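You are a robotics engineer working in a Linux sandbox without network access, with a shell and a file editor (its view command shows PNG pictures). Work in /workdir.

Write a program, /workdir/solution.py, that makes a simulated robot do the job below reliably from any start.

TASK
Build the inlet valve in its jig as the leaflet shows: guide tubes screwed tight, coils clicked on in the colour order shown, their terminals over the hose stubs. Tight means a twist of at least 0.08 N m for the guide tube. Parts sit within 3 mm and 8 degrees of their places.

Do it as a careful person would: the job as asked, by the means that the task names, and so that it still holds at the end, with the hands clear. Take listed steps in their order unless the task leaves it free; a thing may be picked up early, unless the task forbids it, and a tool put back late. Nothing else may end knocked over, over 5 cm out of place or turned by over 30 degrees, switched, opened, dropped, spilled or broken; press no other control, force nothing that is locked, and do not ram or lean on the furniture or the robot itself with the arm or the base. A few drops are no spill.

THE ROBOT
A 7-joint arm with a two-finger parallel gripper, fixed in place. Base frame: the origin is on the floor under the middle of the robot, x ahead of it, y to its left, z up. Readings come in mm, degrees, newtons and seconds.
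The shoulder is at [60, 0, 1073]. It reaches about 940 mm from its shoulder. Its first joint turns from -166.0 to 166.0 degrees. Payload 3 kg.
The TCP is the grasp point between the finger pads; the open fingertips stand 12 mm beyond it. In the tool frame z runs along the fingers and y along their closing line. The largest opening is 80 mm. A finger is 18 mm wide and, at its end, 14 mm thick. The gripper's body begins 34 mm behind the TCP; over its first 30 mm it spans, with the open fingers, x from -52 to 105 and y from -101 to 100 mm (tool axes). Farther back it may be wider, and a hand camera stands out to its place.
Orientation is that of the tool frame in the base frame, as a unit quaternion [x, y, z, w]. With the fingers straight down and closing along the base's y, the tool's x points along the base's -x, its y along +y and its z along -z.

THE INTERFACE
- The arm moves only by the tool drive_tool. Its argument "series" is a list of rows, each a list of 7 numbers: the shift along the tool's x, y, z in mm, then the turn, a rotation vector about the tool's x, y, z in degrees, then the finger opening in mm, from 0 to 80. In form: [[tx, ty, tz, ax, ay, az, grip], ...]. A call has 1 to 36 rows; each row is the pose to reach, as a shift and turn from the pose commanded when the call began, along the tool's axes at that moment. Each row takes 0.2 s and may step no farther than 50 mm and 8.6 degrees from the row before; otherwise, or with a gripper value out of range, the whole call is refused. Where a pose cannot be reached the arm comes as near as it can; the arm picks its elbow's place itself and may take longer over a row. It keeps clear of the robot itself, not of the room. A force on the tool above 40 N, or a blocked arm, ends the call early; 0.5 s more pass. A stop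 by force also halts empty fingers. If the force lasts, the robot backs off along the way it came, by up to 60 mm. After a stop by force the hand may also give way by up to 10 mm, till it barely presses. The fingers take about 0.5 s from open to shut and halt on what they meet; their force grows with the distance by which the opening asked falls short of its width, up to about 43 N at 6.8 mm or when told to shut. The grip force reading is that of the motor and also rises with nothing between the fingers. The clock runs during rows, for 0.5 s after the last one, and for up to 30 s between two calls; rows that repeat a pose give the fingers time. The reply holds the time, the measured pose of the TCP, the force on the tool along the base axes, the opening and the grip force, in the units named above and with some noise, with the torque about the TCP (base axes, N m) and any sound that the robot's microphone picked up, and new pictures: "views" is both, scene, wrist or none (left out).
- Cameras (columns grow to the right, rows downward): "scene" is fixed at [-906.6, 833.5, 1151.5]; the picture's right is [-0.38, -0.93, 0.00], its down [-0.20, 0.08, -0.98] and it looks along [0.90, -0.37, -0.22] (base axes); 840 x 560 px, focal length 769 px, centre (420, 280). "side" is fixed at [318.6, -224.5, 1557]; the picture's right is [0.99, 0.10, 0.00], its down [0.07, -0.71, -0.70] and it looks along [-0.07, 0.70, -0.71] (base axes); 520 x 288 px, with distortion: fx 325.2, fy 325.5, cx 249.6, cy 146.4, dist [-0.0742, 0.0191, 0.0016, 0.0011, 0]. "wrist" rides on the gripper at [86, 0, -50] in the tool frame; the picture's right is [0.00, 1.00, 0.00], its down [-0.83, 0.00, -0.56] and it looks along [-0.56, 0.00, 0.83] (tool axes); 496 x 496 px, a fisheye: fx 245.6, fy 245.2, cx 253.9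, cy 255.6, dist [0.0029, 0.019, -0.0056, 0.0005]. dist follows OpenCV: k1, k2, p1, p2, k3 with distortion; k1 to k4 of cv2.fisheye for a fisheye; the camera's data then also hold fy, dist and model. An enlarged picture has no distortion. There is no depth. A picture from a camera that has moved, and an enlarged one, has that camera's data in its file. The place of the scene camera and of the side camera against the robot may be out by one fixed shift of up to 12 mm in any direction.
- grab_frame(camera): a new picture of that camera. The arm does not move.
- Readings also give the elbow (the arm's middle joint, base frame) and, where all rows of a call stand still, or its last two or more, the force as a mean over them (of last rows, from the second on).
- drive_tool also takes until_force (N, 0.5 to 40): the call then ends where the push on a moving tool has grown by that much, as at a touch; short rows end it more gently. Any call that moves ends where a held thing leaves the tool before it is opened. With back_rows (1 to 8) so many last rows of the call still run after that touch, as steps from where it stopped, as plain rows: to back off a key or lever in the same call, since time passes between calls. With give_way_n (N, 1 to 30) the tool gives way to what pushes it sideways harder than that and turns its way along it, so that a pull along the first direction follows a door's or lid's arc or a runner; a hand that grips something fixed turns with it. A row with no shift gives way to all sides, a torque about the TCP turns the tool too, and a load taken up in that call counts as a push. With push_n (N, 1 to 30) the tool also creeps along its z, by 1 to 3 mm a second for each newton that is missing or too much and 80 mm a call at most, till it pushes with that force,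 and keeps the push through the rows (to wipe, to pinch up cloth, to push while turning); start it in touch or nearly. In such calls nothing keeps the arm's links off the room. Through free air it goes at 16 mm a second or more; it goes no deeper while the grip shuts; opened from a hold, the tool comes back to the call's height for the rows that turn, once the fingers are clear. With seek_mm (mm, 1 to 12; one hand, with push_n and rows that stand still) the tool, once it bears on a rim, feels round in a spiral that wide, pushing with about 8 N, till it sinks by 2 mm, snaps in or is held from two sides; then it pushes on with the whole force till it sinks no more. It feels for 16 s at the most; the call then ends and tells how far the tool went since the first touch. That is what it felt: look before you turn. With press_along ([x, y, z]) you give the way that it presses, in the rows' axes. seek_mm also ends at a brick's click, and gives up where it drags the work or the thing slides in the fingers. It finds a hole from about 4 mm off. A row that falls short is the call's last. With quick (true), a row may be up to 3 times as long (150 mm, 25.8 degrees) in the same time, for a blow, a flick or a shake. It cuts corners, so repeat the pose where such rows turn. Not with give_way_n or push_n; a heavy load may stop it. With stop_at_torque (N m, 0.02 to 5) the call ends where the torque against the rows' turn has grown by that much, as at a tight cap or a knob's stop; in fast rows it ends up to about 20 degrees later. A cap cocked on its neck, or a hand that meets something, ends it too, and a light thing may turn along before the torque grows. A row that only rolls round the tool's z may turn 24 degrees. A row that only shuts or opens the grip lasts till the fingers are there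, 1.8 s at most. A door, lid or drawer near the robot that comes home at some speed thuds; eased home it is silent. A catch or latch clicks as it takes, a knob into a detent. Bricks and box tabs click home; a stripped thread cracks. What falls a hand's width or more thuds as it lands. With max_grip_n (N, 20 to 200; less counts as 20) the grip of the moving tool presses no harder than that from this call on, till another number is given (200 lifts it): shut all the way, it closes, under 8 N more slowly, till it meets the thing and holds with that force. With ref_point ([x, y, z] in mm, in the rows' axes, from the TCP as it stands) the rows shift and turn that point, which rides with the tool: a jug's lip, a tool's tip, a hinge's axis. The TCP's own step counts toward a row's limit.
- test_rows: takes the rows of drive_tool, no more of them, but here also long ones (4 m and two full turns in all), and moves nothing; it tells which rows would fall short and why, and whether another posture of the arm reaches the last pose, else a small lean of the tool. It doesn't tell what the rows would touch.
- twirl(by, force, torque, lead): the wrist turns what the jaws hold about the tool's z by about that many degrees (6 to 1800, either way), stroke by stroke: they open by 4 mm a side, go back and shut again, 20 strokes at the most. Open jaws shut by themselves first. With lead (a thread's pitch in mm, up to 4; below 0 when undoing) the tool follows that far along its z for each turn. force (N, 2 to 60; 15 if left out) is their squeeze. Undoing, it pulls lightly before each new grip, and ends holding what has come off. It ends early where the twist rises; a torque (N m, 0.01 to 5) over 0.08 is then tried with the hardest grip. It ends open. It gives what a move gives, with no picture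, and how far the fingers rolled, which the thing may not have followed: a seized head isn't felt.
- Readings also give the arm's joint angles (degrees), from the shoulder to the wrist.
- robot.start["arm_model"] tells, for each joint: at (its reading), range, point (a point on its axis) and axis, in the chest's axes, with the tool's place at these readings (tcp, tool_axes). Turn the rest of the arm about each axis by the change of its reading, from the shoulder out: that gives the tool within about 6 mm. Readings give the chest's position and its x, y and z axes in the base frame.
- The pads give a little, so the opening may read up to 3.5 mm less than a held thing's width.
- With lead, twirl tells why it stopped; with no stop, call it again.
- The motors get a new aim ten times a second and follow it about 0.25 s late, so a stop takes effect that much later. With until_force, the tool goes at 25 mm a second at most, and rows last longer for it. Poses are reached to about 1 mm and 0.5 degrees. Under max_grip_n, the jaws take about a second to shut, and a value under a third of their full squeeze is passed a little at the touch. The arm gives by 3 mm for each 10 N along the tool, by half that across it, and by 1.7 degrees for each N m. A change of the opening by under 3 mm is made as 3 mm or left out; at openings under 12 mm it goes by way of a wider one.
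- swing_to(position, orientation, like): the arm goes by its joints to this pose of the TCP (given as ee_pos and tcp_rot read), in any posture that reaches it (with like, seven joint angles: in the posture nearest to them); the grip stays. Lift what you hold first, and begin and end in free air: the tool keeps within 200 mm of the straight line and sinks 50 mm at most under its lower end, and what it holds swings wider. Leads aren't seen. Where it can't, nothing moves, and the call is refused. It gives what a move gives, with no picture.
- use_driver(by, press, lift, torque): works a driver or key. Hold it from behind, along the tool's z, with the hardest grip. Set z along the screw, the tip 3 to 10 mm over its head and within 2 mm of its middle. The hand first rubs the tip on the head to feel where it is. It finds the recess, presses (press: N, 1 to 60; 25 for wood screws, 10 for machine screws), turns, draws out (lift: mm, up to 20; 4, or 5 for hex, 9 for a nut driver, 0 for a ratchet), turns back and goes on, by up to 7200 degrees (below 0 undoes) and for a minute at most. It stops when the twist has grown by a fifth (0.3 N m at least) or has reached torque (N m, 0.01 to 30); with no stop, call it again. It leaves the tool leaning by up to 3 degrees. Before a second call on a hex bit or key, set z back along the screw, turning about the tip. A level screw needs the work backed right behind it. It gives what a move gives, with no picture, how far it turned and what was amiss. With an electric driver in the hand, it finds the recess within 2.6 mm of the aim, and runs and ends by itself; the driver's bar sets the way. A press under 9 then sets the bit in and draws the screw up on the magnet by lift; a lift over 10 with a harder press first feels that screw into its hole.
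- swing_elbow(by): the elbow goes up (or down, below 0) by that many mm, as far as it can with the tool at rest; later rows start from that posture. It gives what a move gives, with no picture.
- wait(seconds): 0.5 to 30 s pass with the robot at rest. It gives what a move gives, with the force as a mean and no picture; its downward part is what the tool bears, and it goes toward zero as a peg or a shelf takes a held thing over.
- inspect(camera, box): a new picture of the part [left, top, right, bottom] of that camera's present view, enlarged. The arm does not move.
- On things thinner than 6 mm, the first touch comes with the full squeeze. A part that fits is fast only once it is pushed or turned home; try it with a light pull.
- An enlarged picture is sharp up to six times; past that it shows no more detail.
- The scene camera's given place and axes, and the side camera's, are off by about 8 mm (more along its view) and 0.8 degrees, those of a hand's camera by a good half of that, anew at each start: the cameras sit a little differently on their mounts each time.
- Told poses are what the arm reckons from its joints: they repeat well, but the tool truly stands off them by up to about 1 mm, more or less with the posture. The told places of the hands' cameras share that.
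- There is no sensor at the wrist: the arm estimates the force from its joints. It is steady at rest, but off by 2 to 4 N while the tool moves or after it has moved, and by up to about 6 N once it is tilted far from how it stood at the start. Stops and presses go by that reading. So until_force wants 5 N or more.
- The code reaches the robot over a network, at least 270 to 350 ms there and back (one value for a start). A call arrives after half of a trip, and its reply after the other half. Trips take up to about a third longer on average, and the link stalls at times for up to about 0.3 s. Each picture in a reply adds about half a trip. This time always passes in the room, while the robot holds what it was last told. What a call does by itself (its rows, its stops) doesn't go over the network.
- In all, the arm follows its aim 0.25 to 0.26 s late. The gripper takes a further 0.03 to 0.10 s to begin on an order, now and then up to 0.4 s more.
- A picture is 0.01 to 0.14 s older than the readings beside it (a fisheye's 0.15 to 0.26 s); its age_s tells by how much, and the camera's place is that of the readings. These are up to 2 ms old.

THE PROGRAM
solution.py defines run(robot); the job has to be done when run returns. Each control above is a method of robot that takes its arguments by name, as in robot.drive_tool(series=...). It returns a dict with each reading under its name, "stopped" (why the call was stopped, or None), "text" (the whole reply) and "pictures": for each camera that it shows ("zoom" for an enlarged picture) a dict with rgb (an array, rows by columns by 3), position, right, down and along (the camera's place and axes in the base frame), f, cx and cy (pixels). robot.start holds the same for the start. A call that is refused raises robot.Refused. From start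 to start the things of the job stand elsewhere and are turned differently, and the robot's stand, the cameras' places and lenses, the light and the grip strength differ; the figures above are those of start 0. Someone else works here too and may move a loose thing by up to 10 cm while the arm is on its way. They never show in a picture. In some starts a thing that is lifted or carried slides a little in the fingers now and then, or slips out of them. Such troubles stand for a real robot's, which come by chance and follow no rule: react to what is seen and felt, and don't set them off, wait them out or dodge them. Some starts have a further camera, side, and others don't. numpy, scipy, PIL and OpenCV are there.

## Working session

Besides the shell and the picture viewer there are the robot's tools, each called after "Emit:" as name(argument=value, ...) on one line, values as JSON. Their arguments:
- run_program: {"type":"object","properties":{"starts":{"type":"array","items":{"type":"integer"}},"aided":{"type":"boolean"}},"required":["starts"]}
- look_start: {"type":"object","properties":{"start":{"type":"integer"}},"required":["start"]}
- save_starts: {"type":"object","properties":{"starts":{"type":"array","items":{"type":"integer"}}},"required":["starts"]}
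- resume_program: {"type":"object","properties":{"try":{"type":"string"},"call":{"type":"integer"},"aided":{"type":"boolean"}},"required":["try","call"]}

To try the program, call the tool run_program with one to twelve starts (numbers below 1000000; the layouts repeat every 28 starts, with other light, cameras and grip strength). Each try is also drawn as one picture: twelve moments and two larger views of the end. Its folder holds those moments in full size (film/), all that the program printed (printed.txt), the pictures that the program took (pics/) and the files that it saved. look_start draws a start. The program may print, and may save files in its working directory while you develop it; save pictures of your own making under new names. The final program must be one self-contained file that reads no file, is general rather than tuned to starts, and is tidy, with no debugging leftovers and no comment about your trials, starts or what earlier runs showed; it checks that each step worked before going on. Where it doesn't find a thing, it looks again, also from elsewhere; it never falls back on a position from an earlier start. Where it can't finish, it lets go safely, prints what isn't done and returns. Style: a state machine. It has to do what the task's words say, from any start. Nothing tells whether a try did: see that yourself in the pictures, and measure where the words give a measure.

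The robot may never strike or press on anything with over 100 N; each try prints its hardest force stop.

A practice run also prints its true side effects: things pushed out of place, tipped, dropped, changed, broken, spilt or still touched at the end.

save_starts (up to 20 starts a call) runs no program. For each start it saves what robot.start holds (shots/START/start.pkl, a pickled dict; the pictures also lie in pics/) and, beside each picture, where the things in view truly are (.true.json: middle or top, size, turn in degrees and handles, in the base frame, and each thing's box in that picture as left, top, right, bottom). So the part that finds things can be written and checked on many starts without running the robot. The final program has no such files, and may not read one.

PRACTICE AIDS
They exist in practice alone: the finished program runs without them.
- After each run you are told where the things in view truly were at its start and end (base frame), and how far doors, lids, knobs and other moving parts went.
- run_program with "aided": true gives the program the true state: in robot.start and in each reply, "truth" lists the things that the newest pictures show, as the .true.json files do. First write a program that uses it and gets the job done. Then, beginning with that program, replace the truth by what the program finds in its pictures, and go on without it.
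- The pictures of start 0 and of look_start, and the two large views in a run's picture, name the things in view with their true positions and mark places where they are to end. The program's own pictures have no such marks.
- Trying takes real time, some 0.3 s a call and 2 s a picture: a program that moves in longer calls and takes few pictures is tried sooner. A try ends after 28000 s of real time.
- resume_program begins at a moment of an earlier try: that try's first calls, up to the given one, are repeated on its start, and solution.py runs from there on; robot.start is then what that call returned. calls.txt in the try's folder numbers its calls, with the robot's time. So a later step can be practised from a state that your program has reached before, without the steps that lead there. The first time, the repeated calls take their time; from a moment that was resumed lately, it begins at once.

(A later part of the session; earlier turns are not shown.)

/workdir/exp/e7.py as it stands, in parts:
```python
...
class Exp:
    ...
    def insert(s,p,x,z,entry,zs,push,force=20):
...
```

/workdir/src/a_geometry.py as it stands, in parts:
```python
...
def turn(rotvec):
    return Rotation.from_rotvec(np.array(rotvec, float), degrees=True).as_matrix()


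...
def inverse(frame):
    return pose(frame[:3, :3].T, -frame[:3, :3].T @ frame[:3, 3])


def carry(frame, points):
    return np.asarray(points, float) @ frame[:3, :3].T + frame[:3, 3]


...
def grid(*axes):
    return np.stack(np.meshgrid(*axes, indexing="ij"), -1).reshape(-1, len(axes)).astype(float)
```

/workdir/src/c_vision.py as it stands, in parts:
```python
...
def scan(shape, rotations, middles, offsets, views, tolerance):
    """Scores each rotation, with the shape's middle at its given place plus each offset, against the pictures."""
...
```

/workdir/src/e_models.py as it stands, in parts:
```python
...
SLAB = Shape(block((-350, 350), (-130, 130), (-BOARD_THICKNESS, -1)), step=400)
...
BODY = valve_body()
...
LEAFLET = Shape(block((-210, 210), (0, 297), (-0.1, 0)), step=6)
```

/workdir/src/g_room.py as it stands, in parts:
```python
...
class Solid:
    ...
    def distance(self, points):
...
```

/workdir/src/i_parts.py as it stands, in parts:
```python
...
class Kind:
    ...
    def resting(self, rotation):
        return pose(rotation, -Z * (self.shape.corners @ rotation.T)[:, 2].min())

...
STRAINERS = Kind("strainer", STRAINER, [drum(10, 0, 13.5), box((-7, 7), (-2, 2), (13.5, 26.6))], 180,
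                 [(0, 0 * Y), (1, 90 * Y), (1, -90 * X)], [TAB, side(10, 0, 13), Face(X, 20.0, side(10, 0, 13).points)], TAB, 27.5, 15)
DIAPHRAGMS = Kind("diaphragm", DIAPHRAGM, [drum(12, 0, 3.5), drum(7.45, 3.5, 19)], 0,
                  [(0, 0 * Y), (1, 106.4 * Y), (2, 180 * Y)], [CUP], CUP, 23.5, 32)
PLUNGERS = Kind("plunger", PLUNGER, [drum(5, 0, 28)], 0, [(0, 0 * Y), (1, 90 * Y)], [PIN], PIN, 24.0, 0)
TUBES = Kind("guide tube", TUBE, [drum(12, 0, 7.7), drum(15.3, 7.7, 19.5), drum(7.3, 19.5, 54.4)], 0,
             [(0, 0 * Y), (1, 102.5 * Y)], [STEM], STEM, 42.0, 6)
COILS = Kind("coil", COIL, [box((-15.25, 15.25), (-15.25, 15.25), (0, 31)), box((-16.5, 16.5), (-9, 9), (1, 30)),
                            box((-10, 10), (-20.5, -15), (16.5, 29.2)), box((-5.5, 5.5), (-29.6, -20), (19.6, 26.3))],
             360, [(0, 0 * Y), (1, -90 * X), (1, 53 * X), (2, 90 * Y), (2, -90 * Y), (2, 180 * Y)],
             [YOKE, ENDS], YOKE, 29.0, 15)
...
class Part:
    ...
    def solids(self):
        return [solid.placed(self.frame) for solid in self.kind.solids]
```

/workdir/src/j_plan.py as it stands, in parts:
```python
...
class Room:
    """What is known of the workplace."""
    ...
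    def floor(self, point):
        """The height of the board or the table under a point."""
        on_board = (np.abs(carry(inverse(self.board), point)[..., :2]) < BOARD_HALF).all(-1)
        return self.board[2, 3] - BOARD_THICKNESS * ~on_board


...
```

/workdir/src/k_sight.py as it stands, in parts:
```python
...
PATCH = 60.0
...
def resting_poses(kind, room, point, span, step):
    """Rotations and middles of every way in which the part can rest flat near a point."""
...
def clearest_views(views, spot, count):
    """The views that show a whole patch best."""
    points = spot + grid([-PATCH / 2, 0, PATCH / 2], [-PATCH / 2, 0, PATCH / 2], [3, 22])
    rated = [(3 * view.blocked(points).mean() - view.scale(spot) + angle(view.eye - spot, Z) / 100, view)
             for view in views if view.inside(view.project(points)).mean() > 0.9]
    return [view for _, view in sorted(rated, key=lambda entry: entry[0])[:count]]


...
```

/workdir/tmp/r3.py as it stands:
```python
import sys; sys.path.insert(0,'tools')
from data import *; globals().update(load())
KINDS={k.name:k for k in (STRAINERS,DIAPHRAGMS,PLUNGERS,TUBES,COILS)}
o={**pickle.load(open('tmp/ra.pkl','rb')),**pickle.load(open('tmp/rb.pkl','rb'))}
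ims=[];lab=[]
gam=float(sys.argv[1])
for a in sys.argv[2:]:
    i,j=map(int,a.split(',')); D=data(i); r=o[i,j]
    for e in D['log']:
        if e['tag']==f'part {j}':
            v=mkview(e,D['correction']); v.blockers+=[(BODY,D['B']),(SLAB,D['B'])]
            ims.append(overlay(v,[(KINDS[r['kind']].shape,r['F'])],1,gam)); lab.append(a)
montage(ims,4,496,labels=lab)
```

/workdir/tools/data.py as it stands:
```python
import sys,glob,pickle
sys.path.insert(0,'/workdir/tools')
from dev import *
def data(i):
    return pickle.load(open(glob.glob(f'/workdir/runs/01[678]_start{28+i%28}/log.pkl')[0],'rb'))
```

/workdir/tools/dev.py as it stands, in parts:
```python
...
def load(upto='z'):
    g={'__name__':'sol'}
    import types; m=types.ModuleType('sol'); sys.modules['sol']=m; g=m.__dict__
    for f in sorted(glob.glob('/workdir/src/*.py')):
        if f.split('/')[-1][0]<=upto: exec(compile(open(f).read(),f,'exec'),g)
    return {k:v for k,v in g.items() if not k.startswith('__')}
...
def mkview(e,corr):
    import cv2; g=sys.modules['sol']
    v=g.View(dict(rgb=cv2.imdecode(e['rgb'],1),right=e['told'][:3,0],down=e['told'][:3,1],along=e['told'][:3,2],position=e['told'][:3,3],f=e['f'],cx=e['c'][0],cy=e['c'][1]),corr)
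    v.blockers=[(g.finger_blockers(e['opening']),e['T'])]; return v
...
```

```bash
cd /workdir; python3 - <<'E'
import sys; sys.path.insert(0,'tools')
from data import *; globals().update(load())
import collections
c=collections.defaultdict(list)
for i in range(28):
    D=data(i)
    for t in D['truth']:
        n=t['name'].split()[-1]
        if t['tilt'] and not (n=='tube' and t['tilt']==102): c[n].append((i,t['tilt'],*carry(inverse(D['B']),t['centre']).round().astype(int).tolist()))
for n,l in c.items(): print(n,l)
E
cat > tmp/d3.py <<'E'
import sys; sys.path.insert(0,'tools')
from data import *; globals().update(load())
KINDS={'tube':TUBES,'diaphragm':DIAPHRAGMS,'plunger':PLUNGERS}
o={**pickle.load(open('tmp/ra.pkl','rb')),**pickle.load(open('tmp/rb.pkl','rb'))}
ALL={k.name:k for k in (STRAINERS,DIAPHRAGMS,PLUNGERS,TUBES,COILS)}
ring=np.abs(np.linalg.norm(grid(np.arange(-3,4),np.arange(-3,4)),axis=1)-3).reshape(7,7)<.6
for i in map(int,sys.argv[1:]):
    D=data(i); room=Room(D['B']); room.leaflet=D['L']
    views=[mkview(e,D['correction']) for e in D['log'] if e['tag'].startswith('tile')]
    for v in views: v.blockers+=[(BODY,room.body),(SLAB,room.board),(LEAFLET,room.leaflet)]
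    spots=carry(room.board,grid(np.arange(-390,391,60),np.arange(-165,166,60)+10,[0]))
    steps=np.arange(-PATCH/2+1.25-7.5,PATCH/2+7.5,2.5); n=len(steps); offsets=grid(steps,steps,[0])@room.board[:3,:3].T
    clear=[clearest_views(views,s,4) for s in spots]
    out={}
    for name,kind in KINDS.items():
        maps={}
        for si,spot in enumerate(spots):
            cl=clear[si]
            if len(cl)<2: continue
            rot,mid=resting_poses(kind,room,spot,PATCH*.8,12)
            if len(np.unique(mid[:,2].round()))>len(np.unique(np.round([carry(r,kind.shape.middle)[2] for _,r in kind.rests]))):
                tl={'tube':(78,126),'diaphragm':(40,70,130),'plunger':(60,)}[name]
                R=[kind.resting(turn(Y*t)) for t in tl]
                rot=np.r_[rot,[turn(Z*y)@r[:3,:3] for r in R for y in range(0,360,15)]]
                mid=np.r_[mid,[[*spot[:2],room.board[2,3]-14+carry(r,kind.shape.middle)[2]] for r in R for y in range(0,360,15)]]
            S=np.array([scan(kind.shape,rot,mid,offsets,[v],1.6) for v in cl]).reshape(len(cl),-1,n,n)
            for agg,A in (('m3',S[:3].mean(0)),('m4',S.mean(0)),('min3',(S[:3].min(0)+S[:3].mean(0))/2)):
                rm=ndimage.maximum_filter(A,footprint=ring[None]); rmean=ndimage.correlate(A,ring[None]/ring.sum())
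                for vn,Bv in (('raw',A),('max.5',A-.5*rm),('max.8',A-.8*rm),('mean.5',A-.5*rmean),('mean1',A-rmean),('both',A-.4*rm-.3*rmean)):
                    M=maps.setdefault((agg,vn),np.full((14*24,6*24),-1,np.float16))
                    M[si//6*24:si//6*24+24,si%6*24:si%6*24+24]=Bv.max(0)[3:-3,3:-3]
        out[name]=maps
    pickle.dump(out,open(f'tmp/maps{i}.pkl','wb'))
E
export OMP_NUM_THREADS=1 OPENBLAS_NUM_THREADS=1; time (python3 tmp/d3.py $(seq 0 13) & python3 tmp/d3.py $(seq 14 27); wait)
```

```text
tube [(0, 79, 60, -143, 5), (1, 76, 358, -70, 6), (3, 104, 93, 117, 11), (3, 79, 361, 85, 4), (7, 126, 127, -144, 6), (7, 77, 361, 100, 4), (7, 126, 260, 135, 6), (9, 81, 110, -141, 3), (11, 83, 150, -147, 3), (11, 126, 206, 142, 6), (18, 126, 66, -144, 6), (21, 126, 364, -19, 6), (24, 118, 175, 128, 9), (25, 103, 149, -110, 13), (25, 82, 364, -80, 4)]
coil [(0, 52, 388, 33, 1), (1, 90, 282, -172, 2), (1, 28, 332, 149, 7), (5, 90, 375, -21, 9), (5, 90, 107, -176, 3), (7, 90, 291, -169, 1), (11, 90, 391, 46, 1), (12, 52, 307, 158, 1), (13, 90, 394, 4, 1), (15, 90, -10, -173, 2), (16, 90, 402, -40, 2), (17, 90, 293, 172, 1), (21, 31, 131, -159, 2), (21, 90, 237, -166, 1), (22, 90, 176, -158, 2), (22, 24, 285, 142, 11), (23, 90, 394, 84, 2), (24, 90, 23, -168, 8), (26, 52, 292, -160, 1), (26, 90, 264, 173, 2)]
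plunger [(3, 90, -122, -145, -10), (4, 90, -24, -144, -10), (12, 90, -299, 146, -9), (17, 90, -366, -21, -10), (18, 90, -29, 143, -10), (20, 90, 3, -143, -9), (27, 90, -230, 152, -10)]
diaphragm [(4, 106, 22, -155, -5), (8, 106, -376, 4, -4), (24, 56, -227, -142, 1), (24, 58, -361, 5, 1), (25, 53, 2, -141, 1), (26, 59, -360, 122, 0)]
real	2m51.821s
user	5m39.752s
sys	0m0.917s
```

```bash
cd /workdir; cat > tmp/d4.py <<'E'
import sys; sys.path.insert(0,'tools')
from data import *; globals().update(load())
o={**pickle.load(open('tmp/ra.pkl','rb')),**pickle.load(open('tmp/rb.pkl','rb'))}
ALL={k.name:k for k in (STRAINERS,DIAPHRAGMS,PLUNGERS,TUBES,COILS)}
import collections
R=collections.defaultdict(list)
xy=grid(np.arange(14*24)*2.5-420+1.25,np.arange(6*24)*2.5-185+1.25,[0])
for i in range(28):
    D=data(i); room=Room(D['B']); room.leaflet=D['L']; maps=pickle.load(open(f'tmp/maps{i}.pkl','rb'))
    P=carry(room.board,xy); P[:,2]=room.floor(P)+7
    parts={j:Part(ALL[r['kind']],r['F']) for (a,j),r in o.items() if a==i}
    room.parts=[p for p in parts.values() if p.kind in (COILS,STRAINERS)]
    for name,kind in (('tube',TUBES),('diaphragm',DIAPHRAGMS),('plunger',PLUNGERS)):
        free=np.min([s.distance(P) for s in room.solids()[2:]],0)>{'tube':10,'diaphragm':8,'plunger':4}[name]
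        mine={j:p for j,p in parts.items() if p.kind is kind}
        for key,M in maps[name].items():
            m=np.where(free,M.ravel().astype(float),-1); left=dict(mine); false=0
            while left and false<40:
                k=m.argmax(); hit=[j for j in left if np.linalg.norm((np.array(D['truth'][j]['centre'])+D['bias']-P[k])[:2])<{'tube':16,'diaphragm':10,'plunger':10}[name]]
                if hit:
                    p=left.pop(hit[0]); R[name,key].append((false,i,hit[0])); m[np.linalg.norm((P-p.middle)[:,:2],axis=1)<kind.shape.radius+5]=-1
                else: false+=1; m[np.linalg.norm((P-P[k])[:,:2],axis=1)<10]=-1
            for j in left: R[name,key].append((40,i,j))
        room.parts+=list(mine.values())
for key,l in R.items():
    l.sort(reverse=True); print(key,'zero',sum(a==0 for a,_,_ in l),'>3:',sum(a>3 for a,_,_ in l),'>10:',sum(a>10 for a,_,_ in l),l[:5])
E
python3 tmp/d4.py
```

```text
('tube', ('m3', 'raw')) zero 82 >3: 2 >10: 2 [(40, 17, 9), (40, 14, 7), (0, 27, 11), (0, 27, 9), (0, 27, 7)]
('tube', ('m3', 'max.5')) zero 80 >3: 2 >10: 2 [(40, 17, 9), (37, 14, 7), (2, 21, 11), (1, 5, 9), (0, 27, 11)]
('tube', ('m3', 'max.8')) zero 78 >3: 3 >10: 2 [(40, 17, 9), (40, 14, 7), (9, 21, 11), (2, 5, 9), (1, 24, 9)]
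('tube', ('m3', 'mean.5')) zero 81 >3: 2 >10: 2 [(40, 17, 9), (36, 14, 7), (3, 21, 11), (0, 27, 11), (0, 27, 9)]
('tube', ('m3', 'mean1')) zero 78 >3: 3 >10: 2 [(40, 14, 7), (30, 17, 9), (6, 21, 11), (1, 23, 9), (1, 14, 9)]
('tube', ('m3', 'both')) zero 80 >3: 3 >10: 2 [(40, 17, 9), (40, 14, 7), (4, 21, 11), (2, 5, 9), (0, 27, 11)]
('tube', ('m4', 'raw')) zero 81 >3: 2 >10: 2 [(40, 17, 9), (38, 14, 7), (2, 21, 11), (0, 27, 11), (0, 27, 9)]
('tube', ('m4', 'max.5')) zero 80 >3: 2 >10: 2 [(40, 17, 9), (28, 14, 7), (3, 21, 11), (1, 5, 9), (0, 27, 11)]
('tube', ('m4', 'max.8')) zero 80 >3: 2 >10: 2 [(40, 17, 9), (29, 14, 7), (3, 21, 11), (2, 5, 9), (0, 27, 11)]
('tube', ('m4', 'mean.5')) zero 81 >3: 2 >10: 2 [(35, 17, 9), (25, 14, 7), (2, 21, 11), (0, 27, 11), (0, 27, 9)]
('tube', ('m4', 'mean1')) zero 79 >3: 3 >10: 2 [(40, 14, 7), (34, 17, 9), (5, 21, 11), (1, 23, 9), (1, 3, 9)]
('tube', ('m4', 'both')) zero 80 >3: 2 >10: 2 [(39, 14, 7), (31, 17, 9), (2, 21, 11), (2, 5, 9), (0, 27, 11)]
('tube', ('min3', 'raw')) zero 80 >3: 2 >10: 2 [(40, 17, 9), (22, 14, 7), (3, 21, 11), (1, 5, 9), (0, 27, 11)]
('tube', ('min3', 'max.5')) zero 80 >3: 3 >10: 2 [(40, 17, 9), (17, 14, 7), (6, 21, 11), (2, 5, 9), (0, 27, 11)]
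('tube', ('min3', 'max.8')) zero 78 >3: 4 >10: 2 [(40, 17, 9), (32, 14, 7), (9, 21, 11), (4, 5, 9), (1, 21, 7)]
('tube', ('min3', 'mean.5')) zero 80 >3: 3 >10: 2 [(40, 17, 9), (25, 14, 7), (4, 21, 11), (1, 5, 9), (0, 27, 11)]
('tube', ('min3', 'mean1')) zero 77 >3: 4 >10: 3 [(40, 17, 9), (40, 14, 7), (12, 21, 11), (6, 5, 9), (3, 3, 9)]
('tube', ('min3', 'both')) zero 80 >3: 3 >10: 2 [(40, 17, 9), (26, 14, 7), (6, 21, 11), (2, 5, 9), (0, 27, 11)]
('diaphragm', ('m3', 'raw')) zero 83 >3: 0 >10: 0 [(2, 8, 2), (0, 27, 4), (0, 27, 2), (0, 27, 0), (0, 26, 4)]
('diaphragm', ('m3', 'max.5')) zero 84 >3: 0 >10: 0 [(0, 27, 4), (0, 27, 2), (0, 27, 0), (0, 26, 4), (0, 26, 2)]
('diaphragm', ('m3', 'max.8')) zero 83 >3: 0 >10: 0 [(1, 25, 2), (0, 27, 4), (0, 27, 2), (0, 27, 0), (0, 26, 4)]
('diaphragm', ('m3', 'mean.5')) zero 84 >3: 0 >10: 0 [(0, 27, 4), (0, 27, 2), (0, 27, 0), (0, 26, 4), (0, 26, 2)]
('diaphragm', ('m3', 'mean1')) zero 83 >3: 0 >10: 0 [(1, 25, 2), (0, 27, 4), (0, 27, 2), (0, 27, 0), (0, 26, 4)]
('diaphragm', ('m3', 'both')) zero 83 >3: 0 >10: 0 [(1, 25, 2), (0, 27, 4), (0, 27, 2), (0, 27, 0), (0, 26, 4)]
('diaphragm', ('m4', 'raw')) zero 80 >3: 0 >10: 0 [(3, 8, 2), (3, 8, 0), (1, 22, 2), (1, 11, 2), (0, 27, 4)]
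('diaphragm', ('m4', 'max.5')) zero 84 >3: 0 >10: 0 [(0, 27, 4), (0, 27, 2), (0, 27, 0), (0, 26, 4), (0, 26, 2)]
('diaphragm', ('m4', 'max.8')) zero 83 >3: 0 >10: 0 [(1, 25, 2), (0, 27, 4), (0, 27, 2), (0, 27, 0), (0, 26, 4)]
('diaphragm', ('m4', 'mean.5')) zero 84 >3: 0 >10: 0 [(0, 27, 4), (0, 27, 2), (0, 27, 0), (0, 26, 4), (0, 26, 2)]
('diaphragm', ('m4', 'mean1')) zero 83 >3: 0 >10: 0 [(1, 25, 2), (0, 27, 4), (0, 27, 2), (0, 27, 0), (0, 26, 4)]
('diaphragm', ('m4', 'both')) zero 83 >3: 0 >10: 0 [(1, 25, 2), (0, 27, 4), (0, 27, 2), (0, 27, 0), (0, 26, 4)]
('diaphragm', ('min3', 'raw')) zero 80 >3: 1 >10: 0 [(8, 7, 0), (2, 24, 0), (1, 17, 0), (1, 11, 2), (0, 27, 4)]
('diaphragm', ('min3', 'max.5')) zero 84 >3: 0 >10: 0 [(0, 27, 4), (0, 27, 2), (0, 27, 0), (0, 26, 4), (0, 26, 2)]
('diaphragm', ('min3', 'max.8')) zero 83 >3: 0 >10: 0 [(1, 25, 2), (0, 27, 4), (0, 27, 2), (0, 27, 0), (0, 26, 4)]
('diaphragm', ('min3', 'mean.5')) zero 84 >3: 0 >10: 0 [(0, 27, 4), (0, 27, 2), (0, 27, 0), (0, 26, 4), (0, 26, 2)]
('diaphragm', ('min3', 'mean1')) zero 84 >3: 0 >10: 0 [(0, 27, 4), (0, 27, 2), (0, 27, 0), (0, 26, 4), (0, 26, 2)]
('diaphragm', ('min3', 'both')) zero 84 >3: 0 >10: 0 [(0, 27, 4), (0, 27, 2), (0, 27, 0), (0, 26, 4), (0, 26, 2)]
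('plunger', ('m3', 'raw')) zero 27 >3: 36 >10: 8 [(40, 27, 1), (40, 3, 5), (22, 23, 5), (13, 13, 5), (11, 20, 1)]
('plunger', ('m3', 'max.5')) zero 65 >3: 11 >10: 2 [(40, 27, 1), (13, 13, 5), (8, 3, 5), (7, 23, 5), (7, 11, 1)]
('plunger', ('m3', 'max.8')) zero 69 >3: 6 >10: 3 [(40, 27, 1), (21, 13, 5), (12, 18, 3), (4, 18, 5), (4, 11, 1)]
('plunger', ('m3', 'mean.5')) zero 60 >3: 17 >10: 4 [(15, 27, 1), (13, 13, 5), (12, 20, 1), (12, 3, 5), (9, 23, 5)]
('plunger', ('m3', 'mean1')) zero 65 >3: 11 >10: 3 [(20, 20, 1), (18, 18, 3), (13, 13, 5), (8, 23, 5), (8, 17, 3)]
('plunger', ('m3', 'both')) zero 66 >3: 9 >10: 2 [(30, 27, 1), (11, 13, 5), (7, 11, 1), (6, 23, 5), (6, 20, 1)]
('plunger', ('m4', 'raw')) zero 39 >3: 30 >10: 6 [(40, 27, 1), (40, 3, 5), (38, 23, 5), (17, 13, 1), (12, 11, 1)]
('plunger', ('m4', 'max.5')) zero 71 >3: 6 >10: 3 [(12, 3, 5), (11, 13, 5), (11, 8, 1), (10, 23, 5), (9, 27, 1)]
('plunger', ('m4', 'max.8')) zero 72 >3: 4 >10: 2 [(20, 8, 1), (11, 13, 5), (8, 18, 3), (6, 11, 1), (3, 27, 1)]
('plunger', ('m4', 'mean.5')) zero 64 >3: 10 >10: 2 [(28, 3, 5), (12, 23, 5), (9, 27, 1), (9, 8, 1), (7, 20, 1)]
('plunger', ('m4', 'mean1')) zero 67 >3: 8 >10: 3 [(17, 8, 1), (12, 18, 3), (11, 16, 1), (9, 20, 1), (8, 23, 5)]
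('plunger', ('m4', 'both')) zero 73 >3: 6 >10: 2 [(12, 13, 5), (11, 8, 1), (6, 23, 5), (6, 3, 5), (4, 27, 1)]
('plunger', ('min3', 'raw')) zero 28 >3: 31 >10: 7 [(40, 27, 1), (40, 26, 5), (40, 23, 5), (40, 17, 3), (40, 3, 5)]
('plunger', ('min3', 'max.5')) zero 63 >3: 15 >10: 5 [(40, 27, 1), (40, 13, 5), (39, 26, 5), (25, 17, 3), (23, 23, 5)]
('plunger', ('min3', 'max.8')) zero 69 >3: 9 >10: 5 [(40, 27, 1), (40, 13, 5), (32, 26, 5), (20, 17, 3), (12, 6, 1)]
('plunger', ('min3', 'mean.5')) zero 56 >3: 19 >10: 7 [(40, 27, 1), (40, 26, 5), (40, 17, 3), (32, 23, 5), (14, 6, 5)]
('plunger', ('min3', 'mean1')) zero 64 >3: 15 >10: 6 [(40, 26, 5), (40, 17, 3), (34, 27, 1), (23, 18, 3), (19, 23, 5)]
('plunger', ('min3', 'both')) zero 67 >3: 13 >10: 5 [(40, 27, 1), (40, 13, 5), (37, 26, 5), (29, 17, 3), (15, 23, 5)]
```

```bash
cd /workdir; python3 tmp/r3.py .6 17,9 14,7 13,5 3,5 23,5 27,1
```

```text
(no output)
```

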